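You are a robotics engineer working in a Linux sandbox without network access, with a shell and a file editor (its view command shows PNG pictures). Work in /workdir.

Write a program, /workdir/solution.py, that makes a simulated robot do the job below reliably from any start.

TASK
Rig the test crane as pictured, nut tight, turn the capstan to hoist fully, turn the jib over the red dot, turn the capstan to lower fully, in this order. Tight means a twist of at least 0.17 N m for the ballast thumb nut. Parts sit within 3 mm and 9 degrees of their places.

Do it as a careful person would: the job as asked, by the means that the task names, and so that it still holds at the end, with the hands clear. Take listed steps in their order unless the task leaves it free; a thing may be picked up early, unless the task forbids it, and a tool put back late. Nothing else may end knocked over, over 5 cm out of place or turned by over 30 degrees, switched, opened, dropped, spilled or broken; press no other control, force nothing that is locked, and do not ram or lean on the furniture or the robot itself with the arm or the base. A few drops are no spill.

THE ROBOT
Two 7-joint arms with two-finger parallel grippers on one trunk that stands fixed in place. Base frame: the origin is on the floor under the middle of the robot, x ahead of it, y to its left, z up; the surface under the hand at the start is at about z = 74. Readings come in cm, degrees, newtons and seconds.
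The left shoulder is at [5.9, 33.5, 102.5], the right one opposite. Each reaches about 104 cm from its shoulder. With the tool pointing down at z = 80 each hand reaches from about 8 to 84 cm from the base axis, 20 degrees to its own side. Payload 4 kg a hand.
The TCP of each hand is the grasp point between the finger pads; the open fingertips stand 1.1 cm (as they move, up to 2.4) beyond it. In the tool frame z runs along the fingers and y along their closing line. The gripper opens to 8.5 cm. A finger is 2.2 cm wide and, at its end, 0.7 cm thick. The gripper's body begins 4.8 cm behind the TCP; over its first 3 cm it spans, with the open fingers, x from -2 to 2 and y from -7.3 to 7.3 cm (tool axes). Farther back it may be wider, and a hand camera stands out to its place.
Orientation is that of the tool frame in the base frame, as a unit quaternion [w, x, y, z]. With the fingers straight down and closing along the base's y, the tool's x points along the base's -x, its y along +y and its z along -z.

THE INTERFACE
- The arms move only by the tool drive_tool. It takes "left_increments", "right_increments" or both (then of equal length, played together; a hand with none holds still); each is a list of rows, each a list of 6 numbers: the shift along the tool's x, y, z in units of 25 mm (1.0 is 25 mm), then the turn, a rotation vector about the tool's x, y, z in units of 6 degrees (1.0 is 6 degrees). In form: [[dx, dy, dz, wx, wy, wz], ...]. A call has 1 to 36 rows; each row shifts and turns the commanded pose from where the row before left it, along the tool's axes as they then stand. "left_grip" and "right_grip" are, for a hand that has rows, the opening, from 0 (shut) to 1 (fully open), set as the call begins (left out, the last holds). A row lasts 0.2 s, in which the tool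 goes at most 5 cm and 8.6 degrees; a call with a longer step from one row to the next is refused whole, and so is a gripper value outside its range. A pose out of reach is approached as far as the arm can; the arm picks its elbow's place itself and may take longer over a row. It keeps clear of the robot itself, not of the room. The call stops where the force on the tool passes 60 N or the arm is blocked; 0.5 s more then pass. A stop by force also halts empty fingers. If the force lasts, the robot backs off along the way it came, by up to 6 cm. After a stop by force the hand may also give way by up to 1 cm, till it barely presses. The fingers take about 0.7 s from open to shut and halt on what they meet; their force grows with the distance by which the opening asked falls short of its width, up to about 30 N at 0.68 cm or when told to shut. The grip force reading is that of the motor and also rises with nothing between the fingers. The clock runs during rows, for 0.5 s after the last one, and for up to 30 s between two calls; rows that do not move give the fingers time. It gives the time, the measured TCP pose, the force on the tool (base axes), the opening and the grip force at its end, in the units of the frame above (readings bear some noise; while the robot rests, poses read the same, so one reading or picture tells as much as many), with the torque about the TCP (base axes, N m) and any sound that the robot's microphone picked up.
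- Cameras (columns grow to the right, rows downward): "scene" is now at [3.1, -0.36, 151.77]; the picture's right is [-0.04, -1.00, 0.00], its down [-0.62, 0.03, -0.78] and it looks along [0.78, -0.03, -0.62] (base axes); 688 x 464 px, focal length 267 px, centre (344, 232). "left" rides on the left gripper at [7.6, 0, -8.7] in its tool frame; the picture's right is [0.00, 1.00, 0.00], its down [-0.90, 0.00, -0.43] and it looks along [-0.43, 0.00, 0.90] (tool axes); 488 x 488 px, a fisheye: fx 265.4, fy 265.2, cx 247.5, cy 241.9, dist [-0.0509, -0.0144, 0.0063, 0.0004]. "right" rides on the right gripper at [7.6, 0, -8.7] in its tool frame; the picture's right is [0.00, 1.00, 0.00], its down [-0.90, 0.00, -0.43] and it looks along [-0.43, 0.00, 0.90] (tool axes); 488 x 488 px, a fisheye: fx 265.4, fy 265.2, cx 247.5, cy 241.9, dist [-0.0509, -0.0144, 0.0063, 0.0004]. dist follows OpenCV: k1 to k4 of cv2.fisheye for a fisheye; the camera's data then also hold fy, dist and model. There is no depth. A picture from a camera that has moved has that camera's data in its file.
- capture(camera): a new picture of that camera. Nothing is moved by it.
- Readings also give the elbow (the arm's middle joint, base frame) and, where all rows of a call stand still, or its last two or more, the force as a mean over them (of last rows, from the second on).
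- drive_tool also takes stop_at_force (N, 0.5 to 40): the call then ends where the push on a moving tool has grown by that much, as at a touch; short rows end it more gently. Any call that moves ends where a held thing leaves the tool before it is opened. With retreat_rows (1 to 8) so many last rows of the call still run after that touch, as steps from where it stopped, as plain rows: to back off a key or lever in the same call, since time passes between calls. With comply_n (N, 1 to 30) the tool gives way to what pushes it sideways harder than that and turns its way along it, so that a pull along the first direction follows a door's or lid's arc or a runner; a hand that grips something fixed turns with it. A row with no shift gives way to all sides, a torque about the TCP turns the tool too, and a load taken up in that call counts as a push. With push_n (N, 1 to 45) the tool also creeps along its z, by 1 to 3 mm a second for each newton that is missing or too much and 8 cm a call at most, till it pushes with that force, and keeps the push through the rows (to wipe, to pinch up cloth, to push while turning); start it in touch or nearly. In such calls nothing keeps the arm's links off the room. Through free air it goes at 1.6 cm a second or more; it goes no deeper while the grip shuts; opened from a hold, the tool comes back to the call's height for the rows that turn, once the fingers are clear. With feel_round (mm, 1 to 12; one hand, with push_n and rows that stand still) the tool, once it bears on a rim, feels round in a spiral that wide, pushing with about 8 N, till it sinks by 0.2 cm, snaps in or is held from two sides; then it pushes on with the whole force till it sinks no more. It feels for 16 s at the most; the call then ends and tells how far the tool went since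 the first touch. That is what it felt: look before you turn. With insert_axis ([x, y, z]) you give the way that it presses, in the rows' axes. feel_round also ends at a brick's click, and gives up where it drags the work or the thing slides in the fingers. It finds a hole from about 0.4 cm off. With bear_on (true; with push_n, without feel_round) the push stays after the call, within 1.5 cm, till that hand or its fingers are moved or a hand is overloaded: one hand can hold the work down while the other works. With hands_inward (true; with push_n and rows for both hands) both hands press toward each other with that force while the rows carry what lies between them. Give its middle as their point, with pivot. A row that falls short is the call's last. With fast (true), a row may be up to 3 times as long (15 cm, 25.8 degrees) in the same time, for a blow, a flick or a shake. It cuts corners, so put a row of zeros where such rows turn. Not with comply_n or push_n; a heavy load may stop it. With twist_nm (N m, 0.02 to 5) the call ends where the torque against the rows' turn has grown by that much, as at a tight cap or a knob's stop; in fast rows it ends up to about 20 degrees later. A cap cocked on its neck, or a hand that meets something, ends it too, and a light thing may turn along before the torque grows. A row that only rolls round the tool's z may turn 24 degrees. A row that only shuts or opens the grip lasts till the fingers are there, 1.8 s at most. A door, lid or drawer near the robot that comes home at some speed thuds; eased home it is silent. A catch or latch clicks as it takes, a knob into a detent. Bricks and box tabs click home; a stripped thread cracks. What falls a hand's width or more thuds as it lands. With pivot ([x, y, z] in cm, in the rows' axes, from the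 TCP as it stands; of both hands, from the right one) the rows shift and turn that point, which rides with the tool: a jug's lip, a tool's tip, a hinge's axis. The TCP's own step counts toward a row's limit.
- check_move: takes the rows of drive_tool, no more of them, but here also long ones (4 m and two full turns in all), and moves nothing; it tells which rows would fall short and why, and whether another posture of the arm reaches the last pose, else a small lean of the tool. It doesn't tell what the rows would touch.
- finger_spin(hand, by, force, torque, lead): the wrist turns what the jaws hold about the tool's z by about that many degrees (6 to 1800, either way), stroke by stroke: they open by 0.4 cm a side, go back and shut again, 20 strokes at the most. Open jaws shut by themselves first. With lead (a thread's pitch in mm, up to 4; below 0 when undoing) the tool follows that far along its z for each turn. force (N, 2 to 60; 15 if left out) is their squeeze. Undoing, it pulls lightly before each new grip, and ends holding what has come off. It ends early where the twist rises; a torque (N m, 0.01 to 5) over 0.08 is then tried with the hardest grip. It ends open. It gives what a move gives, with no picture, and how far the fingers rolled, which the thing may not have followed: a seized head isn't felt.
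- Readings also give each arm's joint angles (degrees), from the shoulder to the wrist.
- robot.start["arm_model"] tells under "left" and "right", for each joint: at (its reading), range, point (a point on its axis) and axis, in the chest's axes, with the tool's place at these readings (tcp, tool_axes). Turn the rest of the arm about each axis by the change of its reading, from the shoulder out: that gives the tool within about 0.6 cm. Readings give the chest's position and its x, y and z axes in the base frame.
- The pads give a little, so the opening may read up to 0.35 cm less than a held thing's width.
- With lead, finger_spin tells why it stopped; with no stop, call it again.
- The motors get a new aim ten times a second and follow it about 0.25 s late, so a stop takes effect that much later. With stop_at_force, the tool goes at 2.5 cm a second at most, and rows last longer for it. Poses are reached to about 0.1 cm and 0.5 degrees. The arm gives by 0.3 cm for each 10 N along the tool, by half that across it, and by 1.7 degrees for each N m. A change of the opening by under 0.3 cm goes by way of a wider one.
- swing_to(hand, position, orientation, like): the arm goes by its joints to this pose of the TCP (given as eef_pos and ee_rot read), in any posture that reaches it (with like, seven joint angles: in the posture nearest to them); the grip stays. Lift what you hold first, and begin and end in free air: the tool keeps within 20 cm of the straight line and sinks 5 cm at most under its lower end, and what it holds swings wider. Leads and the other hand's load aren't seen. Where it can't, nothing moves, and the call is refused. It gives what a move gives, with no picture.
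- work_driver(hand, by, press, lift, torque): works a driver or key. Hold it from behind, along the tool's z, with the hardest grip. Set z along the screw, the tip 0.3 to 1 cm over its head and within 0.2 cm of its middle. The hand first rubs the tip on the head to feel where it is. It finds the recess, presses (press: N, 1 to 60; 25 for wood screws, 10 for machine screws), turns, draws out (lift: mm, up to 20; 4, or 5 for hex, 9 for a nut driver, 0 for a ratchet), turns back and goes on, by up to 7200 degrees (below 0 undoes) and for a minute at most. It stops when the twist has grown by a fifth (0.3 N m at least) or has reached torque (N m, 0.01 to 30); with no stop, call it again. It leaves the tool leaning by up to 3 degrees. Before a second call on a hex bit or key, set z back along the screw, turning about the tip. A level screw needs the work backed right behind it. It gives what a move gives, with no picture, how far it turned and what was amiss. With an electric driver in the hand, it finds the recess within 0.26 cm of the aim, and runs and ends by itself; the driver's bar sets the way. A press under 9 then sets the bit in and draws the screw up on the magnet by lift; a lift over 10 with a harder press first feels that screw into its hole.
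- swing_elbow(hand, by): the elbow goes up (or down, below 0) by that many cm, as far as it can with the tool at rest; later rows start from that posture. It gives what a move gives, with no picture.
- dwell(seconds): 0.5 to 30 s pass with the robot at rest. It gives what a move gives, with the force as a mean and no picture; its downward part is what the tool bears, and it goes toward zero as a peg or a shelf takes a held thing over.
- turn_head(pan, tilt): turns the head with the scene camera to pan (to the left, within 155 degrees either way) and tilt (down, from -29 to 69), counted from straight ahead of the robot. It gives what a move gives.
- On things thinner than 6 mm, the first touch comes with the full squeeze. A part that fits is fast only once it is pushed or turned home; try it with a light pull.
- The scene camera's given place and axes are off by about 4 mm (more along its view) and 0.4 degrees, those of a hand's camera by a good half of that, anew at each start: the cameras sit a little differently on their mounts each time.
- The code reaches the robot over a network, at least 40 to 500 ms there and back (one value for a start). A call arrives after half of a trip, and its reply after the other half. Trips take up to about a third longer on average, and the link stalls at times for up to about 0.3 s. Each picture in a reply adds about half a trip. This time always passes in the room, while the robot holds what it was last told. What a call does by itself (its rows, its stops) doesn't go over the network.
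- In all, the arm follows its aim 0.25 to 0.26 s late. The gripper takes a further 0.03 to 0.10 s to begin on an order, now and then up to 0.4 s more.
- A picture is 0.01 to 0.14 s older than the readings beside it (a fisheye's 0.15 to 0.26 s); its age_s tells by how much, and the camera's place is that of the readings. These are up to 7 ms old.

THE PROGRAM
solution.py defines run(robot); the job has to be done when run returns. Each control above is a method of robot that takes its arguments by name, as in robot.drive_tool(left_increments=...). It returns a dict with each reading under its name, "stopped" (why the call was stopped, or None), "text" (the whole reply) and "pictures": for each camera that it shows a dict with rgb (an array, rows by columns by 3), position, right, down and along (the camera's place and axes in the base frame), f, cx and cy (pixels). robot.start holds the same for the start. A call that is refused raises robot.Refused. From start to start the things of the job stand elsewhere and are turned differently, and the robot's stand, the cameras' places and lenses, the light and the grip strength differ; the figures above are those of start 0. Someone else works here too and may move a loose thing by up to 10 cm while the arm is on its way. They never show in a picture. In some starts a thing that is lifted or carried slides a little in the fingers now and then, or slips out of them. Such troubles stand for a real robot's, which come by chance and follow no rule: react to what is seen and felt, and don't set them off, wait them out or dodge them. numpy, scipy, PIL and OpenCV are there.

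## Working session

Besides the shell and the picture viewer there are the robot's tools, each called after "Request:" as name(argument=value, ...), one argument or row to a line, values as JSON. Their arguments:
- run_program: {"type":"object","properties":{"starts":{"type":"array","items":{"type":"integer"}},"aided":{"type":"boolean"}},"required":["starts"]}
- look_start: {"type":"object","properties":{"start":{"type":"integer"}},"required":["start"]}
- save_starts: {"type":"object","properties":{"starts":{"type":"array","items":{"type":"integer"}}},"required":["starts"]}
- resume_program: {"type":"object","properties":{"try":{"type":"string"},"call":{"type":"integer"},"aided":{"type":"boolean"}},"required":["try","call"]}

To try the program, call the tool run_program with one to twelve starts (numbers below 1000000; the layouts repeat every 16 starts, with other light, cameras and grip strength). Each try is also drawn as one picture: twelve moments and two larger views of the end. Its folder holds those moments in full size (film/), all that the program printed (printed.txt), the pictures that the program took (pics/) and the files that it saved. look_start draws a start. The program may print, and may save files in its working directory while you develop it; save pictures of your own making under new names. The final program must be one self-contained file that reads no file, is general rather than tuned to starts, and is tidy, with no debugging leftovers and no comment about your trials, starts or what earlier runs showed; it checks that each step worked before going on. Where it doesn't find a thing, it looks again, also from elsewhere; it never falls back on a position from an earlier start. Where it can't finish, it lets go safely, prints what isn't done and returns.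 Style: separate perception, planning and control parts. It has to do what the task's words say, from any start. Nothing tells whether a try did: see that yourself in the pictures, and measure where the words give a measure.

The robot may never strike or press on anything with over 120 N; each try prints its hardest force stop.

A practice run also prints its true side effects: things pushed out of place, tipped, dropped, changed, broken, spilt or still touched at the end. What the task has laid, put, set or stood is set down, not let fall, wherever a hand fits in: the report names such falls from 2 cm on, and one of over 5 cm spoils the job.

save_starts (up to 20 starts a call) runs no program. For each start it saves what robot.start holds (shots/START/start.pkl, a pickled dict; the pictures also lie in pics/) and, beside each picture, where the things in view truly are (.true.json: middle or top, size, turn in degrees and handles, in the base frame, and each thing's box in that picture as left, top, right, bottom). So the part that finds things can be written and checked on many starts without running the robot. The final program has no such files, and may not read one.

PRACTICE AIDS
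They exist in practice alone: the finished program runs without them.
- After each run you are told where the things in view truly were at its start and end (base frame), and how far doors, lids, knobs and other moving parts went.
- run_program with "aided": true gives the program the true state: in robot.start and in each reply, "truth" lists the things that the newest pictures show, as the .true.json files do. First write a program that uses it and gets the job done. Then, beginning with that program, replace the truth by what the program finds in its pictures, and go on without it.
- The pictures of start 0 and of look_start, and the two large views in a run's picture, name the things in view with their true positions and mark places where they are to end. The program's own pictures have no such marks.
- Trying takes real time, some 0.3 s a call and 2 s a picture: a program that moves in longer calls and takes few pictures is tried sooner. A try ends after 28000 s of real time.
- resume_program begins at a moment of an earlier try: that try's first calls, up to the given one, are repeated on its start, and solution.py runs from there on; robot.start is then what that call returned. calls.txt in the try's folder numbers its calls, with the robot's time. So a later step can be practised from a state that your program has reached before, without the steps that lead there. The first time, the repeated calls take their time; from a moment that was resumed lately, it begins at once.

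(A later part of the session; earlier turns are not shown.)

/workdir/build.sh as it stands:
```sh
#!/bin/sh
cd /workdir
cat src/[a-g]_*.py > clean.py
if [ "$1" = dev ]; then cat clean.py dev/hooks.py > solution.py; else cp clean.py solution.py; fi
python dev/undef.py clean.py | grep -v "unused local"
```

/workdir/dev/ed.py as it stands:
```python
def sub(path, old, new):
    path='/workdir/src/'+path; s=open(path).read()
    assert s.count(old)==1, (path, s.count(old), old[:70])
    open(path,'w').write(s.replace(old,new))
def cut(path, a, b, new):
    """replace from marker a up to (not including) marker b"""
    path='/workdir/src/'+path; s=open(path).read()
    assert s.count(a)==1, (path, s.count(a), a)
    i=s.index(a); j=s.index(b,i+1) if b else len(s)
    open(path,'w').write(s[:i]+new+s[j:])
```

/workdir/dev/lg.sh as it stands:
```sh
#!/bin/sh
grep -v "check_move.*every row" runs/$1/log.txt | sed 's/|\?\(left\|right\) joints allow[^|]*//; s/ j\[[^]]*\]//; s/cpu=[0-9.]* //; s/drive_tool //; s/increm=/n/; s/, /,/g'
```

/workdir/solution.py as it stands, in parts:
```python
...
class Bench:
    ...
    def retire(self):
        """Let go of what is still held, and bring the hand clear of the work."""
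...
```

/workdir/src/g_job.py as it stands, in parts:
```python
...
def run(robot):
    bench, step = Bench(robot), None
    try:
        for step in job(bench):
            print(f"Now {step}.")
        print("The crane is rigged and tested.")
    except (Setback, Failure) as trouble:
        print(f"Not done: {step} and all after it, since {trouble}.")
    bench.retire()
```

```bash
cd /workdir && sh dev/lg.sh 026_start440 | grep -B7 -A12 "no free way" | grep -v capture | cut -c1-230 | sed 's/ M\[[^]]*\]//'
```

```text
514 t=818.4 set_down>go>way>can_follow check_move r n6 right hand would fall short: row 3,4,5,6 (row 3: joint 6,7 at its end (1 is at the shoulder); short by 0.3 cm and 8.0 degrees; another posture of the arm reaches the last pose
515 t=818.4 set_down>go>way>can_follow check_move r n7 right hand would fall short: row 4,5,6,7 (row 4: joint 6,7 at its end (1 is at the shoulder); short by 0.2 cm and 7.0 degrees; another posture of the arm reaches the last pose
516 t=818.4 set_down>go>way>can_follow check_move r n7 right hand would fall short: row 3,4,5,6,7 (row 3: joint 6,7 at its end (1 is at the shoulder); short by 0.2 cm and 13.0 degrees; another posture of the arm reaches the last p
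517 t=818.4 set_down>go>way>can_follow check_move r n7 right hand would fall short: row 2,3,4,5,6,7 (row 2: the arm would meet the robot's body; short by 1.4 cm and 10.0 degrees; another posture of the arm reaches the last pose)
518 t=818.4 set_down>go>way>can_follow check_move r n7 right hand would fall short: row 3,4,5,6,7 (row 3: joint 6,7 at its end (1 is at the shoulder); short by 3.8 cm and 25.0 degrees; another posture of the arm reaches the last p
519 t=818.4 set_down>go>way>can_follow check_move r n7 right hand would fall short: row 5,6,7 (row 5: joint 6,7 at its end (1 is at the shoulder); short by 3.7 cm and 25.0 degrees; another posture of the arm reaches the last pose)
520 t=818.4 set_down>go>way>can_follow check_move r n8 right hand would fall short: row 5,6,7,8 (row 5: joint 6,7 at its end (1 is at the shoulder); short by 3.7 cm and 25.0 degrees; another posture of the arm reaches the last pos
##### Setback: the right hand has no free way to its aim.
521 t=821.9 fit>fetch>empty_hand>feel r n7 stop_a=5.0 -> [37.77,0.74,86.25,-0.02,-0.16,73.17] F[-0.6,0.8,0.1] w3.84 
524 t=825.4 empty_hand>set_down>go>travel r n12 -> [39.23,7.44,82.51,43.36,24.71,120.02] F[-0.8,-0.6,-0.6] w3.84 
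525 t=826.5 empty_hand>set_down>go>travel r n2 -> [39.13,7.43,79.58,43.37,25.07,119.85] F[-0.4,-0.3,0.0] w3.84 
526 t=830.0 fetch>empty_hand>set_down>feel r n20 stop_a=3.0 -> [39.1,7.47,77.11,43.37,25.07,119.85] F[0.2,-0.4,0.3] w3.84 |stopped in row 15 (right hand): TOUCH
527 t=831.1 empty_hand>set_down>release>set_fingers r n1 grip=0.63 -> [39.1,7.47,77.1,43.37,25.07,119.85] F[0.6,0.5,0.1] w5.34 
528 t=832.6 fetch>empty_hand>set_down>withdraw r n4 -> [40.85,4.29,80.05,43.26,25.23,120.31] F[0.2,-0.5,-0.4] w5.34 
530 t=838.0 views>park>go>travel r n23 -> [33.88,-41.88,104.18,-0.34,0.11,-0.11] F[0.1,-0.9,-0.7] w5.34 
531 t=839.2 views>park>go>travel r n2 -> [33.97,-41.85,103.96,0.23,0.11,0.0] F[-0.3,-0.4,-0.3] w5.34 
REFUSED swing_to swing_to was refused (it found no way there; nothing moved)
532 t=861.5 views>park>reset_posture>swing swing_to r positi=[34.0,-54.0,104.0] -> [33.99,-54.01,103.98,-0.23,0.23,0.0] F[1.0,-0.2,0.0] w5.34 
534 t=865.5 advance>inspect>views>travel r n15 grip=0.12 -> [35.52,2.18,85.5,0.11,-0.12,-7.68] F[0.0,0.6,0.0] w1.01 
535 t=866.6 advance>inspect>views>travel r n2 -> [35.62,2.26,85.31,0.11,-0.12,-7.68] F[0.6,-0.2,0.7] w1.01 
```

```bash
cd /workdir && cat > /tmp/x.py <<'E'
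from ed import *
sub('g_job.py','''since {trouble}.")
    bench.retire()''','''since {trouble}.")
    finally:
        bench.retire()''')
E
PYTHONPATH=dev python3 /tmp/x.py; export OMP_NUM_THREADS=1 OPENBLAS_NUM_THREADS=1; ./build.sh dev && python3 dev/mock.py 8 | tail -3; ./build.sh; cp solution.py dev/solution_027.py; grep -n "truth\|open(\|pickle\|_log" solution.py | grep -v is_open; sed -n 1,32p solution.py; md5sum solution.py
```

```text
unused globals ['run']
long lines []
663 The crane is rigged and tested.
666 calls 634 pics 119 cpu 17
over 0
unused globals ['run']
long lines []
import functools
import itertools
from dataclasses import dataclass, replace

import cv2
import numpy as np
from scipy import ndimage
from scipy.spatial import cKDTree
from scipy.spatial.transform import Rotation

# =============================================================================
# Geometry. Lengths are in cm, angles in degrees, poses are 4 x 4 matrices.
# =============================================================================

X, Y, Z = np.eye(3)


def unit(v):
    v = np.asarray(v, float)
    return v / (np.linalg.norm(v, axis=-1, keepdims=True) + 1e-12)


def wrap(angle, period=360.0):
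    return (angle + period / 2) % period - period / 2


def turn(rotvec):
    return cv2.Rodrigues(np.radians(np.asarray(rotvec, float)))[0]


def rotvec_of(rotation):
    return Rotation.from_matrix(rotation[:3, :3]).as_rotvec(degrees=True)
7e5ecf0b4f4ccae2485e3ebec87b67a1  solution.py
```

Request:
run_program(
  starts=[512,513,514,515,516,517,518,519,520,521,522,523],
)

```text
start 512: the program ran to its end; ended at 1106 s after 721 calls; force stops 0; side effects: none; picture: runs/027_start512/film.png
truly, at the start (base frame, cm): ballast slab middle [70.3, 23.1, 75.2], turned -77.0 degrees; ballast slab middle [78.9, 13.3, 75.1], turned 43.0 degrees; ballast slab middle [61.4, 22.7, 75.2], turned -125.0 degrees; ballast thumb nut middle [54.7, 16.5, 75.3], turned -48.0 degrees; engine hood middle [77.4, 23.6, 76.2], turned -2.0 degrees; exhaust stack middle [67.6, 17.0, 76.5], turned -147.0 degrees; crane cab middle [54.3, 23.8, 76.6], turned -95.0 degrees; capstan knob middle [50.2, 8.2, 74.9], turned -119.0 degrees; capstan middle [62.5, -14.1, 82.1], turned to -0.0 degrees (shut 0.0, open 300.0); jib middle [62.5, -18.4, 83.7], turned to 0.0 degrees (shut 0.0, open 170.0); hoist rope middle [62.5, -32.3, 93.6], turned to -0.0 degrees (shut -60.0, open 60.0); hook block middle [62.5, -32.3, 80.0], slid to -0.0 (shut -0.1, open 8.2); crane test site middle [66.0, -17.5, 77.0], turned -90.0 degrees; crane parts board middle [66.0, 14.5, 74.7], turned -90.0 degrees; blue club t-shirt middle [60.5, -51.5, 77.1]
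truly, at the end (base frame, cm): ballast slab middle [54.7, -22.0, 82.5], turned -150.0 degrees; ballast slab middle [54.7, -22.0, 83.7], turned -150.0 degrees; ballast slab middle [54.7, -21.9, 81.3], turned 30.0 degrees; ballast thumb nut middle [54.7, -22.0, 85.0], turned -47.0 degrees; engine hood middle [62.3, -13.2, 82.3], turned 30.0 degrees; exhaust stack middle [63.4, -12.6, 85.0], turned 91.0 degrees; crane cab middle [66.7, -19.3, 82.7], turned 30.0 degrees; capstan knob middle [59.6, -19.2, 84.8], turned -87.0 degrees; capstan middle [59.6, -19.2, 82.1], turned to 0.5 degrees (shut 0.0, open 300.0); jib middle [63.3, -17.0, 83.7], turned to 120.1 degrees (shut 0.0, open 170.0); blue bench towel middle [44.5, 59.0, 75.6]; blue club t-shirt middle [60.5, -51.5, 77.1]; yellow duster middle [58.5, 55.9, 75.6]
truly, parts that move: capstan turns from 0 (shut) to 300 (open) degrees: -0 at the start, -0 to 299.3 on the way, 0.5 at the end; jib turns from 0 (shut) to 170 (open) degrees: 0 at the start, 0 to 120.2 on the way, 120.1 at the end; hoist rope turns from -60 (shut) to 60 (open) degrees: -0 at the start, -0.3 to 1 on the way, 0.2 at the end; hook block slides from -1 (shut) to 82 (open) mm: -0 at the start, -0 to 78.4 on the way, 0.1 at the end
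Now finding the crane.
Now fitting the ballast slab.
Now fitting the ballast slab.
Now fitting the ballast slab.
Now fitting the thumb nut.
Now fitting the engine hood.
Now fitting the exhaust stack.
Now fitting the cab.
Setback: the cab has been moved.
Now fitting the capstan knob.
Now hoisting.
Now turning the jib.
Now lowering.
Now checking the crane.
The crane is rigged and tested.

start 513: the program ran to its end; ended at 1210 s after 785 calls; force stops 0; side effects: none; picture: runs/027_start513/film.png
truly, at the start (base frame, cm): ballast slab middle [53.6, 33.7, 74.6], turned 50.0 degrees; ballast slab middle [66.7, 17.5, 75.2], turned -35.0 degrees; ballast slab middle [78.1, 29.1, 75.2], turned 156.0 degrees; ballast thumb nut middle [71.1, 39.3, 74.7], turned 19.0 degrees; engine hood middle [43.4, 8.8, 75.6], turned 63.0 degrees; exhaust stack middle [59.9, 8.2, 75.9], turned -128.0 degrees; crane cab middle [70.7, 29.3, 76.6], turned -98.0 degrees; capstan knob middle [74.7, 13.1, 75.5], turned -82.0 degrees; capstan middle [62.5, -9.1, 82.1], turned to -0.0 degrees (shut 0.0, open 300.0); jib middle [62.5, -13.4, 83.7], turned to 0.0 degrees (shut 0.0, open 170.0); hoist rope middle [62.5, -27.3, 93.6], turned to -0.0 degrees (shut -60.0, open 60.0); hook block middle [62.5, -27.3, 80.0], slid to -0.0 (shut -0.1, open 8.2); crane parts board middle [66.0, 19.5, 74.7], turned -90.0 degrees; crane test site middle [66.0, -12.5, 77.0], turned -90.0 degrees
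truly, at the end (base frame, cm): ballast slab middle [55.0, -17.4, 82.5], turned -147.0 degrees; ballast slab middle [54.9, -17.5, 81.3], turned 34.0 degrees; ballast slab middle [55.0, -17.5, 83.7], turned 33.0 degrees; ballast thumb nut middle [55.0, -17.5, 85.0], turned -133.0 degrees; engine hood middle [62.1, -8.2, 82.3], turned 34.0 degrees; exhaust stack middle [63.1, -7.6, 85.0], turned 111.0 degrees; crane cab middle [66.8, -14.1, 82.7], turned 34.0 degrees; capstan knob middle [59.7, -14.4, 84.8], turned 43.0 degrees; capstan middle [59.7, -14.4, 82.1], turned to -0.0 degrees (shut 0.0, open 300.0); jib middle [63.2, -12.0, 83.7], turned to 123.6 degrees (shut 0.0, open 170.0); blue bench towel middle [44.5, 64.0, 75.6]; blue club t-shirt middle [60.5, -46.5, 77.1]; yellow duster middle [58.5, 60.8, 75.6]
truly, parts that move: capstan turns from 0 (shut) to 300 (open) degrees: -0 at the start, -0 to 300 on the way, -0 at the end; jib turns from 0 (shut) to 170 (open) degrees: 0 at the start, 0 to 124.2 on the way, 123.6 at the end; hoist rope turns from -60 (shut) to 60 (open) degrees: -0 at the start, -0.2 to 0.1 on the way, 0 at the end; hook block slides from -1 (shut) to 82 (open) mm: -0 at the start, -0 to 78.5 on the way, -0 at the end
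Now finding the crane.
Now fitting the ballast slab.
Setback: the ballast slab has been moved.
Now fitting the ballast slab.
Now fitting the ballast slab.
Now fitting the thumb nut.
Now fitting the engine hood.
Now fitting the exhaust stack.
Now fitting the cab.
Now fitting the capstan knob.
Now hoisting.
Now turning the jib.
Now lowering.
Now checking the crane.
The crane is rigged and tested.

start 514: the program ran to its end; ended at 1864 s after 1056 calls; force stops 0; side effects: none; picture: runs/027_start514/film.png
truly, at the start (base frame, cm): ballast slab middle [76.9, 40.3, 74.6], turned -178.0 degrees; ballast slab middle [59.7, 8.3, 75.1], turned -76.0 degrees; ballast slab middle [52.4, 21.4, 75.0], turned -155.0 degrees; ballast thumb nut middle [54.8, 38.6, 74.7], turned -135.0 degrees; engine hood middle [75.1, 25.4, 76.2], turned 143.0 degrees; exhaust stack middle [81.8, 27.3, 75.9], turned 10.0 degrees; crane cab middle [77.5, 16.5, 76.6], turned -9.0 degrees; capstan knob middle [48.5, 30.9, 74.9], turned 165.0 degrees; capstan middle [62.5, -9.1, 82.1], turned to -0.0 degrees (shut 0.0, open 300.0); jib middle [62.5, -13.4, 83.7], turned to 0.0 degrees (shut 0.0, open 170.0); hoist rope middle [62.5, -27.3, 93.6], turned to -0.0 degrees (shut -60.0, open 60.0); hook block middle [62.5, -27.3, 80.0], slid to -0.0 (shut -0.1, open 8.2); blue bench towel middle [44.5, 64.0, 75.6]; crane test site middle [66.0, -12.5, 77.0], turned -90.0 degrees; yellow duster middle [58.5, 60.9, 75.6]; blue club t-shirt middle [60.5, -46.5, 77.1]
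truly, at the end (base frame, cm): ballast slab middle [54.8, -17.0, 83.7], turned 30.0 degrees; ballast slab middle [54.8, -17.0, 81.3], turned -150.0 degrees; ballast slab middle [54.8, -17.0, 82.5], turned -150.0 degrees; ballast thumb nut middle [54.8, -17.1, 85.0], turned 73.0 degrees; engine hood middle [62.3, -8.2, 82.3], turned 30.0 degrees; exhaust stack middle [63.3, -7.6, 85.0], turned -82.0 degrees; crane cab middle [66.8, -14.2, 82.7], turned 31.0 degrees; capstan knob middle [59.6, -14.2, 84.8], turned -164.0 degrees; capstan middle [59.6, -14.2, 82.1], turned to 1.4 degrees (shut 0.0, open 300.0); jib middle [63.3, -12.0, 83.7], turned to 120.9 degrees (shut 0.0, open 170.0); blue bench towel middle [44.5, 64.0, 75.6]; blue club t-shirt middle [60.5, -46.5, 77.1]; yellow duster middle [58.5, 60.9, 75.6]
truly, parts that move: capstan turns from 0 (shut) to 300 (open) degrees: -0 at the start, -0 to 299.9 on the way, 1.4 at the end; jib turns from 0 (shut) to 170 (open) degrees: 0 at the start, 0 to 120.9 on the way, 120.9 at the end; hoist rope turns from -60 (shut) to 60 (open) degrees: -0 at the start, -0.2 to 0.2 on the way, -0.1 at the end; hook block slides from -1 (shut) to 82 (open) mm: -0 at the start, -0 to 78.5 on the way, 0.4 at the end
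Now finding the crane.
Now fitting the ballast slab.
Setback: the left hand didn't get a proper hold of the ballast slab.
Setback: the left hand didn't get a proper hold of the ballast slab.
Setback: the ballast slab slipped out of the left hand.
Setback: what was taken for the thumb nut is the ballast slab.
Setback: the ballast slab isn't where it was seen.
Now fitting the ballast slab.
Now fitting the ballast slab.
Setback: the ballast slab slipped out of the right hand.
Now fitting the thumb nut.
Now fitting the engine hood.
Now fitting the exhaust stack.
Now fitting the cab.
Now fitting the capstan knob.
Now hoisting.
Now turning the jib.
Now lowering.
Now checking the crane.
The crane is rigged and tested.

start 515: the program ran to its end; ended at 1037 s after 712 calls; force stops 0; side effects: none; picture: runs/027_start515/film.png
truly, at the start (base frame, cm): ballast slab middle [44.8, 22.4, 74.6], turned -167.0 degrees; ballast slab middle [66.5, 11.5, 75.2], turned 180.0 degrees; ballast slab middle [75.9, 13.5, 75.2], turned 136.0 degrees; ballast thumb nut middle [59.5, 5.1, 75.3], turned -103.0 degrees; engine hood middle [47.7, 4.9, 75.6], turned -166.0 degrees; exhaust stack middle [78.3, 25.7, 75.9], turned 16.0 degrees; crane cab middle [69.8, 34.2, 76.0], turned -3.0 degrees; capstan knob middle [65.6, 18.4, 75.5], turned 14.0 degrees; capstan middle [62.5, -14.1, 82.1], turned to -0.0 degrees (shut 0.0, open 300.0); jib middle [62.5, -18.4, 83.7], turned to 0.0 degrees (shut 0.0, open 170.0); hoist rope middle [62.5, -32.3, 93.6], turned to -0.0 degrees (shut -60.0, open 60.0); hook block middle [62.5, -32.3, 80.0], slid to -0.0 (shut -0.1, open 8.2); crane test site middle [66.0, -17.5, 77.0], turned -90.0 degrees; crane parts board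 middle [66.0, 14.5, 74.7], turned -90.0 degrees; blue club t-shirt middle [60.5, -51.5, 77.1]
truly, at the end (base frame, cm): ballast slab middle [54.9, -22.3, 81.3], turned -147.0 degrees; ballast slab middle [54.9, -22.3, 82.5], turned -147.0 degrees; ballast slab middle [54.9, -22.3, 83.7], turned -147.0 degrees; ballast thumb nut middle [54.9, -22.3, 85.0], turned 104.0 degrees; engine hood middle [62.1, -13.2, 82.3], turned 32.0 degrees; exhaust stack middle [63.2, -12.6, 85.0], turned 44.0 degrees; crane cab middle [66.8, -19.1, 82.7], turned 33.0 degrees; capstan knob middle [59.6, -19.3, 84.8], turned -99.0 degrees; capstan middle [59.6, -19.3, 82.1], turned to 1.0 degrees (shut 0.0, open 300.0); jib middle [63.2, -17.0, 83.7], turned to 122.6 degrees (shut 0.0, open 170.0); blue bench towel middle [44.5, 59.0, 75.6]; blue club t-shirt middle [60.5, -51.5, 77.1]; yellow duster middle [58.5, 55.9, 75.6]
truly, parts that move: capstan turns from 0 (shut) to 300 (open) degrees: -0 at the start, -0 to 299.2 on the way, 1 at the end; jib turns from 0 (shut) to 170 (open) degrees: 0 at the start, 0 to 122.6 on the way, 122.6 at the end; hoist rope turns from -60 (shut) to 60 (open) degrees: -0 at the start, -0.3 to 0.9 on the way, -0.1 at the end; hook block slides from -1 (shut) to 82 (open) mm: -0 at the start, -0 to 78.3 on the way, 0.3 at the end
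Now finding the crane.
Now fitting the ballast slab.
Setback: the ballast slab has been moved.
Now fitting the ballast slab.
Now fitting the ballast slab.
Now fitting the thumb nut.
Now fitting the engine hood.
Now fitting the exhaust stack.
Now fitting the cab.
Now fitting the capstan knob.
Now hoisting.
Now turning the jib.
Now lowering.
Now checking the crane.
The crane is rigged and tested.

start 516: the program ran to its end; ended at 1029 s after 729 calls; force stops 0; side effects: none; picture: runs/027_start516/film.png
truly, at the start (base frame, cm): ballast slab middle [43.9, 4.7, 74.6], turned 43.0 degrees; ballast slab middle [65.2, 9.1, 75.2], turned -66.0 degrees; ballast slab middle [64.5, 0.4, 75.2], turned -140.0 degrees; ballast thumb nut middle [50.2, 25.3, 74.7], turned -71.0 degrees; engine hood middle [56.9, 2.8, 76.2], turned -114.0 degrees; exhaust stack middle [49.1, 18.5, 76.5], turned -149.0 degrees; crane cab middle [69.5, 19.3, 76.6], turned 144.0 degrees; capstan knob middle [56.9, 12.2, 75.5], turned -86.0 degrees; capstan middle [57.5, -19.1, 82.1], turned to -0.0 degrees (shut 0.0, open 300.0); jib middle [57.5, -23.4, 83.7], turned to 0.0 degrees (shut 0.0, open 170.0); hoist rope middle [57.5, -37.3, 93.6], turned to -0.0 degrees (shut -60.0, open 60.0); crane parts board middle [61.0, 9.5, 74.7], turned -90.0 degrees; hook block middle [57.5, -37.3, 80.0], slid to -0.0 (shut -0.1, open 8.2); crane test site middle [61.0, -22.5, 77.0], turned -90.0 degrees; blue club t-shirt middle [55.5, -56.5, 77.1]; leaflet middle [88.7, -0.5, 87.3], turned -93.0 degrees
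truly, at the end (base frame, cm): ballast slab middle [49.7, -27.1, 81.3], turned 31.0 degrees; ballast slab middle [49.8, -27.1, 83.7], turned 31.0 degrees; ballast slab middle [49.8, -27.1, 82.5], turned -149.0 degrees; ballast thumb nut middle [49.8, -27.1, 85.0], turned -161.0 degrees; engine hood middle [57.3, -18.2, 82.3], turned 30.0 degrees; exhaust stack middle [58.3, -17.6, 85.0], turned -86.0 degrees; crane cab middle [61.8, -24.2, 82.7], turned 31.0 degrees; capstan knob middle [54.6, -24.2, 84.8], turned -25.0 degrees; capstan middle [54.6, -24.2, 82.1], turned to 0.5 degrees (shut 0.0, open 300.0); jib middle [58.3, -22.0, 83.7], turned to 120.9 degrees (shut 0.0, open 170.0); blue bench towel middle [39.5, 54.0, 75.6]; yellow duster middle [53.5, 50.9, 75.6]; blue club t-shirt middle [55.5, -56.5, 77.1]; crane test site middle [61.0, -22.5, 77.0], turned -90.0 degrees
truly, parts that move: capstan turns from 0 (shut) to 300 (open) degrees: -0 at the start, -0 to 299 on the way, 0.5 at the end; jib turns from 0 (shut) to 170 (open) degrees: 0 at the start, 0 to 120.9 on the way, 120.9 at the end; hoist rope turns from -60 (shut) to 60 (open) degrees: -0 at the start, -0.2 to -0 on the way, 0 at the end; hook block slides from -1 (shut) to 82 (open) mm: -0 at the start, -0 to 78.3 on the way, 0.1 at the end
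Now finding the crane.
Now fitting the ballast slab.
Now fitting the ballast slab.
Now fitting the ballast slab.
Now fitting the thumb nut.
Now fitting the engine hood.
Now fitting the exhaust stack.
Now fitting the cab.
Now fitting the capstan knob.
Now hoisting.
Now turning the jib.
Now lowering.
Now checking the crane.
The crane is rigged and tested.

start 517: the program ran to its end; ended at 1016 s after 709 calls; force stops 0; side effects: none; picture: runs/027_start517/film.png
truly, at the start (base frame, cm): ballast slab middle [64.1, 13.6, 75.2], turned -144.0 degrees; ballast slab middle [71.8, 26.6, 74.6], turned 45.0 degrees; ballast slab middle [77.2, 0.6, 75.2], turned -148.0 degrees; ballast thumb nut middle [82.3, 26.7, 74.7], turned -27.0 degrees; engine hood middle [48.2, 11.2, 75.6], turned 26.0 degrees; exhaust stack middle [60.0, 28.7, 75.9], turned -32.0 degrees; crane cab middle [44.1, 2.5, 76.0], turned 36.0 degrees; capstan knob middle [76.3, 11.0, 75.5], turned 8.0 degrees; capstan middle [62.5, -19.1, 82.1], turned to -0.0 degrees (shut 0.0, open 300.0); jib middle [62.5, -23.4, 83.7], turned to 0.0 degrees (shut 0.0, open 170.0); hoist rope middle [62.5, -37.3, 93.6], turned to -0.0 degrees (shut -60.0, open 60.0); hook block middle [62.5, -37.3, 80.0], slid to -0.0 (shut -0.1, open 8.2); crane parts board middle [66.0, 9.5, 74.7], turned -90.0 degrees; crane test site middle [66.0, -22.5, 77.0], turned -90.0 degrees; blue club t-shirt middle [60.5, -56.5, 77.1]
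truly, at the end (base frame, cm): ballast slab middle [54.8, -27.3, 81.3], turned -148.0 degrees; ballast slab middle [54.8, -27.3, 83.7], turned 32.0 degrees; ballast slab middle [54.8, -27.3, 82.5], turned -148.0 degrees; ballast thumb nut middle [54.9, -27.3, 85.0], turned 141.0 degrees; engine hood middle [62.2, -18.2, 82.3], turned 32.0 degrees; exhaust stack middle [63.2, -17.6, 85.0], turned -147.0 degrees; crane cab middle [66.8, -24.1, 82.7], turned 33.0 degrees; capstan knob middle [59.6, -24.3, 84.8], turned -56.0 degrees; capstan middle [59.6, -24.3, 82.1], turned to 0.4 degrees (shut 0.0, open 300.0); jib middle [63.2, -22.0, 83.7], turned to 122.4 degrees (shut 0.0, open 170.0); blue bench towel middle [44.5, 54.0, 75.6]; yellow duster middle [58.5, 50.9, 75.6]; blue club t-shirt middle [60.5, -56.5, 77.1]
truly, parts that move: capstan turns from 0 (shut) to 300 (open) degrees: -0 at the start, -0 to 299 on the way, 0.4 at the end; jib turns from 0 (shut) to 170 (open) degrees: 0 at the start, 0 to 122.4 on the way, 122.4 at the end; hoist rope turns from -60 (shut) to 60 (open) degrees: -0 at the start, -0.1 to 0.3 on the way, -0 at the end; hook block slides from -1 (shut) to 82 (open) mm: -0 at the start, -0 to 78.3 on the way, 0.1 at the end
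Now finding the crane.
Now fitting the ballast slab.
Now fitting the ballast slab.
Now fitting the ballast slab.
Setback: the ballast slab slipped out of the right hand.
Now fitting the thumb nut.
Setback: the thumb nut slipped out of the left hand.
Setback: the right hand didn't get a proper hold of the thumb nut.
Now fitting the engine hood.
Now fitting the exhaust stack.
Now fitting the cab.
Now fitting the capstan knob.
Now hoisting.
Now turning the jib.
Now lowering.
Now checking the crane.
The crane is rigged and tested.

start 518: the program ran to its end; ended at 1209 s after 623 calls; force stops 0; side effects: none; picture: runs/027_start518/film.png
truly, at the start (base frame, cm): ballast slab middle [54.2, 25.2, 74.6], turned -65.0 degrees; ballast slab middle [54.2, 6.0, 75.2], turned 106.0 degrees; ballast slab middle [42.4, 12.3, 74.6], turned 31.0 degrees; ballast thumb nut middle [60.7, 17.6, 75.3], turned -128.0 degrees; engine hood middle [43.4, 4.0, 75.6], turned 67.0 degrees; exhaust stack middle [70.6, 4.8, 76.5], turned 97.0 degrees; crane cab middle [66.2, 9.2, 76.6], turned 44.0 degrees; capstan knob middle [75.9, 3.5, 74.9], turned -177.0 degrees; capstan middle [57.5, -19.1, 82.1], turned to -0.0 degrees (shut 0.0, open 300.0); jib middle [57.5, -23.4, 83.7], turned to 0.0 degrees (shut 0.0, open 170.0); hoist rope middle [57.5, -37.3, 93.6], turned to -0.0 degrees (shut -60.0, open 60.0); crane parts board middle [61.0, 9.5, 74.7], turned -90.0 degrees; hook block middle [57.5, -37.3, 80.0], slid to -0.0 (shut -0.1, open 8.2); crane test site middle [61.0, -22.5, 77.0], turned -90.0 degrees; blue club t-shirt middle [55.5, -56.5, 77.1]; leaflet middle [88.5, -3.5, 87.3], turned -90.0 degrees
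truly, at the end (base frame, cm): ballast slab middle [50.0, -27.4, 83.7], turned -147.0 degrees; ballast slab middle [50.0, -27.4, 82.5], turned -147.0 degrees; ballast slab middle [50.0, -27.4, 81.3], turned 33.0 degrees; ballast thumb nut middle [50.0, -27.4, 85.0], turned 144.0 degrees; engine hood middle [57.1, -18.2, 82.3], turned 33.0 degrees; exhaust stack middle [58.1, -17.6, 85.0], turned 140.0 degrees; crane cab middle [61.8, -24.1, 82.7], turned 33.0 degrees; capstan knob middle [54.7, -24.3, 84.8], turned -140.0 degrees; capstan middle [54.7, -24.3, 82.1], turned to 0.4 degrees (shut 0.0, open 300.0); jib middle [58.2, -22.0, 83.7], turned to 123.2 degrees (shut 0.0, open 170.0); blue bench towel middle [39.5, 54.0, 75.6]; yellow duster middle [53.5, 50.9, 75.6]; blue club t-shirt middle [55.5, -56.5, 77.1]; crane test site middle [61.0, -22.5, 77.0], turned -90.0 degrees
truly, parts that move: capstan turns from 0 (shut) to 300 (open) degrees: -0 at the start, -0 to 299.4 on the way, 0.4 at the end; jib turns from 0 (shut) to 170 (open) degrees: 0 at the start, 0 to 123.2 on the way, 123.2 at the end; hoist rope turns from -60 (shut) to 60 (open) degrees: -0 at the start, -0.2 to -0 on the way, -0.2 at the end; hook block slides from -1 (shut) to 82 (open) mm: -0 at the start, -0 to 78.4 on the way, 0.1 at the end
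Now finding the crane.
Now fitting the ballast slab.
Now fitting the ballast slab.
Now fitting the ballast slab.
Now fitting the thumb nut.
Now fitting the engine hood.
Now fitting the exhaust stack.
Now fitting the cab.
Now fitting the capstan knob.
Now hoisting.
Now turning the jib.
Now lowering.
Now checking the crane.
The crane is rigged and tested.

start 519: the program ran to its end; ended at 1341 s after 840 calls; force stops 0; side effects: none; picture: runs/027_start519/film.png
truly, at the start (base frame, cm): ballast slab middle [47.4, 27.9, 74.6], turned -113.0 degrees; ballast slab middle [71.5, 15.7, 75.2], turned -6.0 degrees; ballast slab middle [81.2, 31.7, 74.6], turned 110.0 degrees; ballast thumb nut middle [79.9, 8.8, 75.2], turned 73.0 degrees; engine hood middle [60.7, 19.1, 76.2], turned -15.0 degrees; exhaust stack middle [52.6, 20.5, 75.9], turned 63.0 degrees; crane cab middle [64.5, 32.8, 75.3], turned -147.0 degrees; capstan knob middle [79.3, 24.8, 75.3], turned -165.0 degrees; capstan middle [62.5, -9.1, 82.1], turned to -0.0 degrees (shut 0.0, open 300.0); jib middle [62.5, -13.4, 83.7], turned to 0.0 degrees (shut 0.0, open 170.0); hook block middle [62.5, -27.3, 80.0], slid to -0.0 (shut -0.1, open 8.2); crane parts board middle [66.0, 19.5, 74.7], turned -90.0 degrees; crane test site middle [66.0, -12.5, 77.0], turned -90.0 degrees; yellow duster middle [58.5, 60.9, 75.6]; blue bench towel middle [44.5, 64.0, 75.6]; blue club t-shirt middle [60.5, -46.5, 77.1]
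truly, at the end (base frame, cm): ballast slab middle [54.8, -17.1, 81.3], turned -150.0 degrees; ballast slab middle [54.7, -17.1, 82.5], turned 31.0 degrees; ballast slab middle [54.8, -17.1, 83.7], turned -149.0 degrees; ballast thumb nut middle [54.8, -17.1, 85.0], turned -166.0 degrees; engine hood middle [62.3, -8.2, 82.3], turned 30.0 degrees; exhaust stack middle [63.3, -7.6, 85.0], turned -58.0 degrees; crane cab middle [66.8, -14.3, 82.7], turned 31.0 degrees; capstan knob middle [59.6, -14.2, 84.8], turned -60.0 degrees; capstan middle [59.6, -14.2, 82.1], turned to 0.4 degrees (shut 0.0, open 300.0); jib middle [63.2, -12.0, 83.7], turned to 120.9 degrees (shut 0.0, open 170.0); blue bench towel middle [44.5, 64.0, 75.6]; blue club t-shirt middle [60.5, -46.5, 77.1]; yellow duster middle [58.5, 60.9, 75.6]
truly, parts that move: capstan turns from 0 (shut) to 300 (open) degrees: -0 at the start, -0 to 298.7 on the way, 0.4 at the end; jib turns from 0 (shut) to 170 (open) degrees: 0 at the start, 0 to 121 on the way, 120.9 at the end; hook block slides from -1 (shut) to 82 (open) mm: -0 at the start, -0 to 78.2 on the way, 0.1 at the end; hoist rope turns from -60 (shut) to 60 (open) degrees: -0 at the start, -0.2 to 0.6 on the way, -0 at the end
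Now finding the crane.
Now fitting the ballast slab.
Now fitting the ballast slab.
Now fitting the ballast slab.
Now fitting the thumb nut.
Setback: the thumb nut has been moved.
Now fitting the engine hood.
Now fitting the exhaust stack.
Now fitting the cab.
Now fitting the capstan knob.
Now hoisting.
Now turning the jib.
Now lowering.
Now checking the crane.
The crane is rigged and tested.

start 520: the program ran to its end; ended at 1053 s after 706 calls; force stops 0; side effects: none; picture: runs/027_start520/film.png
truly, at the start (base frame, cm): ballast slab middle [57.2, 36.7, 74.6], turned -76.0 degrees; ballast slab middle [65.0, 10.9, 75.2], turned 175.0 degrees; ballast slab middle [71.4, 28.6, 75.2], turned -144.0 degrees; ballast thumb nut middle [72.3, 35.1, 74.7], turned -32.0 degrees; engine hood middle [41.9, 22.2, 75.6], turned 60.0 degrees; exhaust stack middle [58.9, 16.7, 76.5], turned -73.0 degrees; crane cab middle [46.0, 9.7, 75.3], turned 116.0 degrees; capstan knob middle [53.2, 8.4, 75.4], turned 70.0 degrees; capstan middle [57.5, -9.1, 82.1], turned to -0.0 degrees (shut 0.0, open 300.0); jib middle [57.5, -13.4, 83.7], turned to 0.0 degrees (shut 0.0, open 170.0); hook block middle [57.5, -27.3, 80.0], slid to -0.0 (shut -0.1, open 8.2); crane test site middle [61.0, -12.5, 77.0], turned -90.0 degrees; crane parts board middle [61.0, 19.5, 74.7], turned -90.0 degrees; blue club t-shirt middle [55.5, -46.5, 77.1]; yellow duster middle [53.5, 60.8, 75.6]; blue bench towel middle [39.5, 64.0, 75.6]
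truly, at the end (base frame, cm): ballast slab middle [49.8, -17.3, 82.5], turned -148.0 degrees; ballast slab middle [49.9, -17.3, 81.3], turned -148.0 degrees; ballast slab middle [49.8, -17.3, 83.7], turned -148.0 degrees; ballast thumb nut middle [49.9, -17.3, 85.0], turned -79.0 degrees; engine hood middle [57.2, -8.2, 82.3], turned 32.0 degrees; exhaust stack middle [58.2, -7.6, 85.0], turned 165.0 degrees; crane cab middle [61.8, -14.2, 82.7], turned 32.0 degrees; capstan knob middle [54.6, -14.3, 84.8], turned 71.0 degrees; capstan middle [54.6, -14.3, 82.1], turned to 1.1 degrees (shut 0.0, open 300.0); jib middle [58.2, -12.0, 83.7], turned to 122.2 degrees (shut 0.0, open 170.0); blue club t-shirt middle [55.5, -46.5, 77.1]; blue bench towel middle [39.5, 64.0, 75.6]; yellow duster middle [53.5, 60.8, 75.6]
truly, parts that move: capstan turns from 0 (shut) to 300 (open) degrees: -0 at the start, -0 to 299.6 on the way, 1.1 at the end; jib turns from 0 (shut) to 170 (open) degrees: 0 at the start, 0 to 122.2 on the way, 122.2 at the end; hook block slides from -1 (shut) to 82 (open) mm: -0 at the start, -0 to 78.4 on the way, 0.3 at the end; hoist rope turns from -60 (shut) to 60 (open) degrees: -0 at the start, -0.4 to 0.2 on the way, 0.2 at the end
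Now finding the crane.
Now fitting the ballast slab.
Setback: the right hand didn't get a proper hold of the ballast slab.
Now fitting the ballast slab.
Now fitting the ballast slab.
Now fitting the thumb nut.
Now fitting the engine hood.
Now fitting the exhaust stack.
Now fitting the cab.
Now fitting the capstan knob.
Now hoisting.
Now turning the jib.
Now lowering.
Now checking the crane.
The crane is rigged and tested.

start 521: the program ran to its end; ended at 1014 s after 719 calls; force stops 0; side effects: none; picture: runs/027_start521/film.png
truly, at the start (base frame, cm): ballast slab middle [75.3, 24.6, 74.9], turned -10.0 degrees; ballast slab middle [45.9, 21.6, 74.9], turned -67.0 degrees; ballast slab middle [67.4, 12.2, 75.2], turned 42.0 degrees; ballast thumb nut middle [44.8, 27.4, 74.7], turned -30.0 degrees; engine hood middle [56.0, 10.1, 76.2], turned -111.0 degrees; exhaust stack middle [65.6, 18.5, 76.5], turned 36.0 degrees; crane cab middle [47.6, 4.4, 76.4], turned 156.0 degrees; capstan knob middle [66.0, 24.5, 75.5], turned 65.0 degrees; capstan middle [57.5, -14.1, 82.1], turned to -0.0 degrees (shut 0.0, open 300.0); jib middle [57.5, -18.4, 83.7], turned to 0.0 degrees (shut 0.0, open 170.0); hoist rope middle [57.5, -32.3, 93.6], turned to -0.0 degrees (shut -60.0, open 60.0); hook block middle [57.5, -32.3, 80.0], slid to -0.0 (shut -0.1, open 8.2); crane test site middle [61.0, -17.5, 77.0], turned -90.0 degrees; blue club t-shirt middle [55.5, -51.5, 77.1]; crane parts board middle [61.0, 14.5, 74.7], turned -90.0 degrees
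truly, at the end (base frame, cm): ballast slab middle [49.7, -22.1, 83.7], turned -149.0 degrees; ballast slab middle [49.8, -22.0, 81.3], turned 30.0 degrees; ballast slab middle [49.7, -22.1, 82.5], turned 31.0 degrees; ballast thumb nut middle [49.8, -22.1, 85.0], turned -4.0 degrees; engine hood middle [57.3, -13.2, 82.3], turned 30.0 degrees; exhaust stack middle [58.3, -12.6, 85.0], turned 74.0 degrees; crane cab middle [61.8, -19.3, 82.7], turned 31.0 degrees; capstan knob middle [54.6, -19.2, 84.8], turned 167.0 degrees; capstan middle [54.6, -19.2, 82.1], turned to 1.1 degrees (shut 0.0, open 300.0); jib middle [58.2, -17.0, 83.7], turned to 120.7 degrees (shut 0.0, open 170.0); blue bench towel middle [39.5, 59.0, 75.6]; blue club t-shirt middle [55.5, -51.5, 77.1]; yellow duster middle [53.5, 55.9, 75.6]
truly, parts that move: capstan turns from 0 (shut) to 300 (open) degrees: -0 at the start, -0 to 300 on the way, 1.1 at the end; jib turns from 0 (shut) to 170 (open) degrees: 0 at the start, 0 to 121.1 on the way, 120.7 at the end; hoist rope turns from -60 (shut) to 60 (open) degrees: -0 at the start, -0.2 to 0.1 on the way, -0 at the end; hook block slides from -1 (shut) to 82 (open) mm: -0 at the start, -0 to 78.5 on the way, 0.3 at the end
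Now finding the crane.
Now fitting the ballast slab.
Now fitting the ballast slab.
Now fitting the ballast slab.
Now fitting the thumb nut.
Now fitting the engine hood.
Now fitting the exhaust stack.
Now fitting the cab.
Now fitting the capstan knob.
Now hoisting.
Now turning the jib.
Now lowering.
Now checking the crane.
The crane is rigged and tested.

start 522: the program ran to its end; ended at 1224 s after 741 calls; force stops 0; side effects: none; picture: runs/027_start522/film.png
truly, at the start (base frame, cm): ballast slab middle [71.9, 18.6, 75.2], turned -35.0 degrees; ballast slab middle [65.5, 33.7, 74.6], turned -96.0 degrees; ballast slab middle [53.0, 15.3, 75.0], turned 180.0 degrees; ballast thumb nut middle [61.0, 13.6, 75.3], turned 5.0 degrees; engine hood middle [79.2, 24.8, 75.9], turned -77.0 degrees; exhaust stack middle [42.9, 4.8, 75.9], turned 6.0 degrees; crane cab middle [76.3, 32.2, 76.0], turned -34.0 degrees; capstan knob middle [53.0, 24.0, 75.4], turned 129.0 degrees; capstan middle [62.5, -14.1, 82.1], turned to -0.0 degrees (shut 0.0, open 300.0); jib middle [62.5, -18.4, 83.7], turned to 0.0 degrees (shut 0.0, open 170.0); hook block middle [62.5, -32.3, 80.0], slid to -0.0 (shut -0.1, open 8.2); crane test site middle [66.0, -17.5, 77.0], turned -90.0 degrees; crane parts board middle [66.0, 14.5, 74.7], turned -90.0 degrees; yellow duster middle [58.5, 55.8, 75.6]; blue club t-shirt middle [60.5, -51.5, 77.1]; blue bench towel middle [44.5, 59.0, 75.6]
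truly, at the end (base frame, cm): ballast slab middle [54.9, -22.3, 82.5], turned -148.0 degrees; ballast slab middle [54.9, -22.3, 83.7], turned 32.0 degrees; ballast slab middle [54.8, -22.3, 81.3], turned -148.0 degrees; ballast thumb nut middle [54.9, -22.3, 85.0], turned -84.0 degrees; engine hood middle [62.2, -13.2, 82.3], turned 32.0 degrees; exhaust stack middle [63.2, -12.6, 85.0], turned 33.0 degrees; crane cab middle [66.8, -19.2, 82.7], turned 32.0 degrees; capstan knob middle [59.6, -19.3, 84.8], turned -126.0 degrees; capstan middle [59.6, -19.3, 82.1], turned to -0.0 degrees (shut 0.0, open 300.0); jib middle [63.2, -17.0, 83.7], turned to 122.2 degrees (shut 0.0, open 170.0); blue bench towel middle [44.5, 59.0, 75.6]; blue club t-shirt middle [60.5, -51.5, 77.1]; yellow duster middle [58.5, 55.8, 75.6]
truly, parts that move: capstan turns from 0 (shut) to 300 (open) degrees: -0 at the start, -0 to 299.6 on the way, -0 at the end; jib turns from 0 (shut) to 170 (open) degrees: 0 at the start, 0 to 122.2 on the way, 122.2 at the end; hook block slides from -1 (shut) to 82 (open) mm: -0 at the start, -0 to 78.4 on the way, -0 at the end; hoist rope turns from -60 (shut) to 60 (open) degrees: -0 at the start, -0.3 to 1.1 on the way, 0.1 at the end
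Now finding the crane.
Now fitting the ballast slab.
Now fitting the ballast slab.
Now fitting the ballast slab.
Setback: the ballast slab slipped out of the left hand.
Now fitting the thumb nut.
Setback: the thumb nut slipped out of the left hand.
Now fitting the engine hood.
Setback: the engine hood slipped out of the left hand.
Now fitting the exhaust stack.
Now fitting the cab.
Now fitting the capstan knob.
Now hoisting.
Now turning the jib.
Now lowering.
Now checking the crane.
The crane is rigged and tested.

start 523: the program ran to its end; ended at 986 s after 682 calls; force stops 0; side effects: none; picture: runs/027_start523/film.png
truly, at the start (base frame, cm): ballast slab middle [66.9, 3.7, 75.2], turned -154.0 degrees; ballast slab middle [45.9, 8.3, 74.6], turned -127.0 degrees; ballast slab middle [86.2, 17.3, 74.6], turned 130.0 degrees; ballast thumb nut middle [56.0, -2.4, 75.3], turned 150.0 degrees; engine hood middle [48.8, 0.9, 75.6], turned 69.0 degrees; exhaust stack middle [64.2, -7.4, 75.9], turned 90.0 degrees; crane cab middle [67.8, 20.3, 76.0], turned -17.0 degrees; capstan knob middle [55.8, 16.1, 75.2], turned 174.0 degrees; capstan middle [62.5, -24.1, 82.1], turned to -0.0 degrees (shut 0.0, open 300.0); jib middle [62.5, -28.4, 83.7], turned to 0.0 degrees (shut 0.0, open 170.0); hoist rope middle [62.5, -42.3, 93.6], turned to -0.0 degrees (shut -60.0, open 60.0); hook block middle [62.5, -42.3, 80.0], slid to -0.0 (shut -0.1, open 8.2); crane parts board middle [66.0, 4.5, 74.7], turned -90.0 degrees; crane test site middle [66.0, -27.5, 77.0], turned -90.0 degrees; yellow duster middle [58.5, 45.9, 75.6]; blue club t-shirt middle [60.5, -61.5, 77.1]
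truly, at the end (base frame, cm): ballast slab middle [54.6, -32.0, 82.5], turned -150.0 degrees; ballast slab middle [54.7, -31.9, 81.3], turned -150.0 degrees; ballast slab middle [54.7, -31.9, 83.7], turned -150.0 degrees; ballast thumb nut middle [54.7, -32.0, 85.0], turned 52.0 degrees; engine hood middle [62.3, -23.2, 82.3], turned 30.0 degrees; exhaust stack middle [63.4, -22.6, 85.0], turned 123.0 degrees; crane cab middle [66.7, -29.3, 82.7], turned 30.0 degrees; capstan knob middle [59.6, -29.2, 84.8], turned -76.0 degrees; capstan middle [59.6, -29.2, 82.1], turned to 0.8 degrees (shut 0.0, open 300.0); jib middle [63.3, -27.0, 83.7], turned to 120.1 degrees (shut 0.0, open 170.0); blue bench towel middle [44.5, 49.0, 75.6]; yellow duster middle [58.5, 45.9, 75.6]; blue club t-shirt middle [60.5, -61.5, 77.1]; crane test site middle [66.0, -27.5, 77.0], turned -90.0 degrees
truly, parts that move: capstan turns from 0 (shut) to 300 (open) degrees: -0 at the start, -0 to 299.3 on the way, 0.8 at the end; jib turns from 0 (shut) to 170 (open) degrees: 0 at the start, 0 to 121.7 on the way, 120.1 at the end; hoist rope turns from -60 (shut) to 60 (open) degrees: -0 at the start, -0.2 to 0.2 on the way, 0.2 at the end; hook block slides from -1 (shut) to 82 (open) mm: -0 at the start, -0 to 78.4 on the way, 0.2 at the end
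Now finding the crane.
Now fitting the ballast slab.
Now fitting the ballast slab.
Setback: the ballast slab has been moved.
Now fitting the ballast slab.
Now fitting the thumb nut.
Now fitting the engine hood.
Now fitting the exhaust stack.
Now fitting the cab.
Now fitting the capstan knob.
Now hoisting.
Now turning the jib.
Now lowering.
Now checking the crane.
The crane is rigged and tested.
```

```bash
cd /workdir && md5sum solution.py dev/solution_027.py && wc solution.py && ls runs | tail -14 && ls runs/027_start514
```

```text
7e5ecf0b4f4ccae2485e3ebec87b67a1  solution.py
7e5ecf0b4f4ccae2485e3ebec87b67a1  dev/solution_027.py
  2326  13157 110015 solution.py
026_start444
026_start447
027_start512
027_start513
027_start514
027_start515
027_start516
027_start517
027_start518
027_start519
027_start520
027_start521
027_start522
027_start523
calls.txt
film
film.png
pics
printed.txt
solution.py
```

View /workdir/runs/027_start514/film.png

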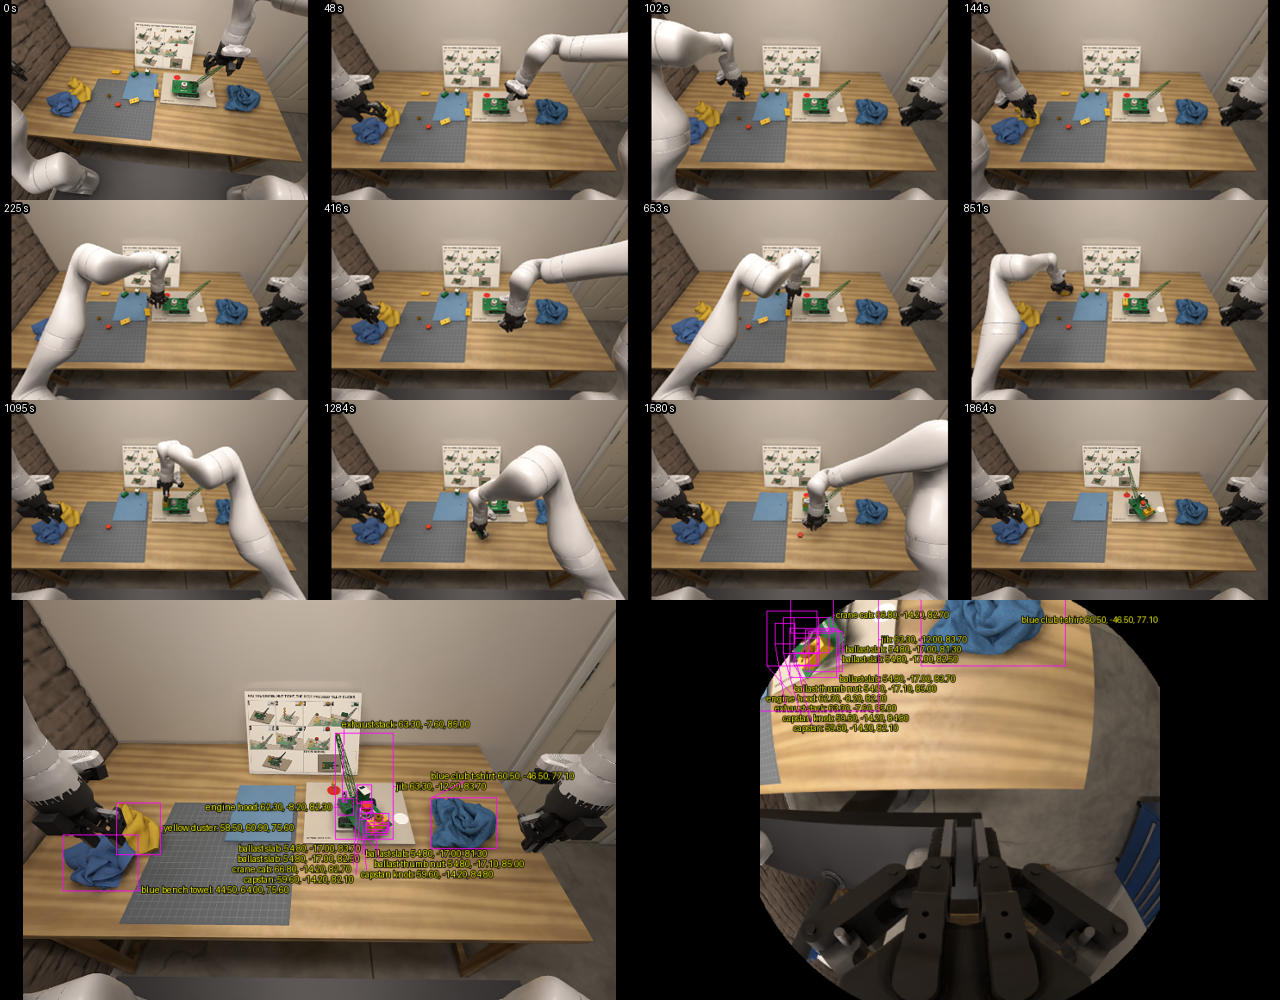

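```bash
cd /workdir && cat runs/027_start514/printed.txt | head -80
```

```text
Now finding the crane.
Now fitting the ballast slab.
Setback: the left hand didn't get a proper hold of the ballast slab.
Setback: the left hand didn't get a proper hold of the ballast slab.
Setback: the ballast slab slipped out of the left hand.
Setback: what was taken for the thumb nut is the ballast slab.
Setback: the ballast slab isn't where it was seen.
Now fitting the ballast slab.
Now fitting the ballast slab.
Setback: the ballast slab slipped out of the right hand.
Now fitting the thumb nut.
Now fitting the engine hood.
Now fitting the exhaust stack.
Now fitting the cab.
Now fitting the capstan knob.
Now hoisting.
Now turning the jib.
Now lowering.
Now checking the crane.
The crane is rigged and tested.
```

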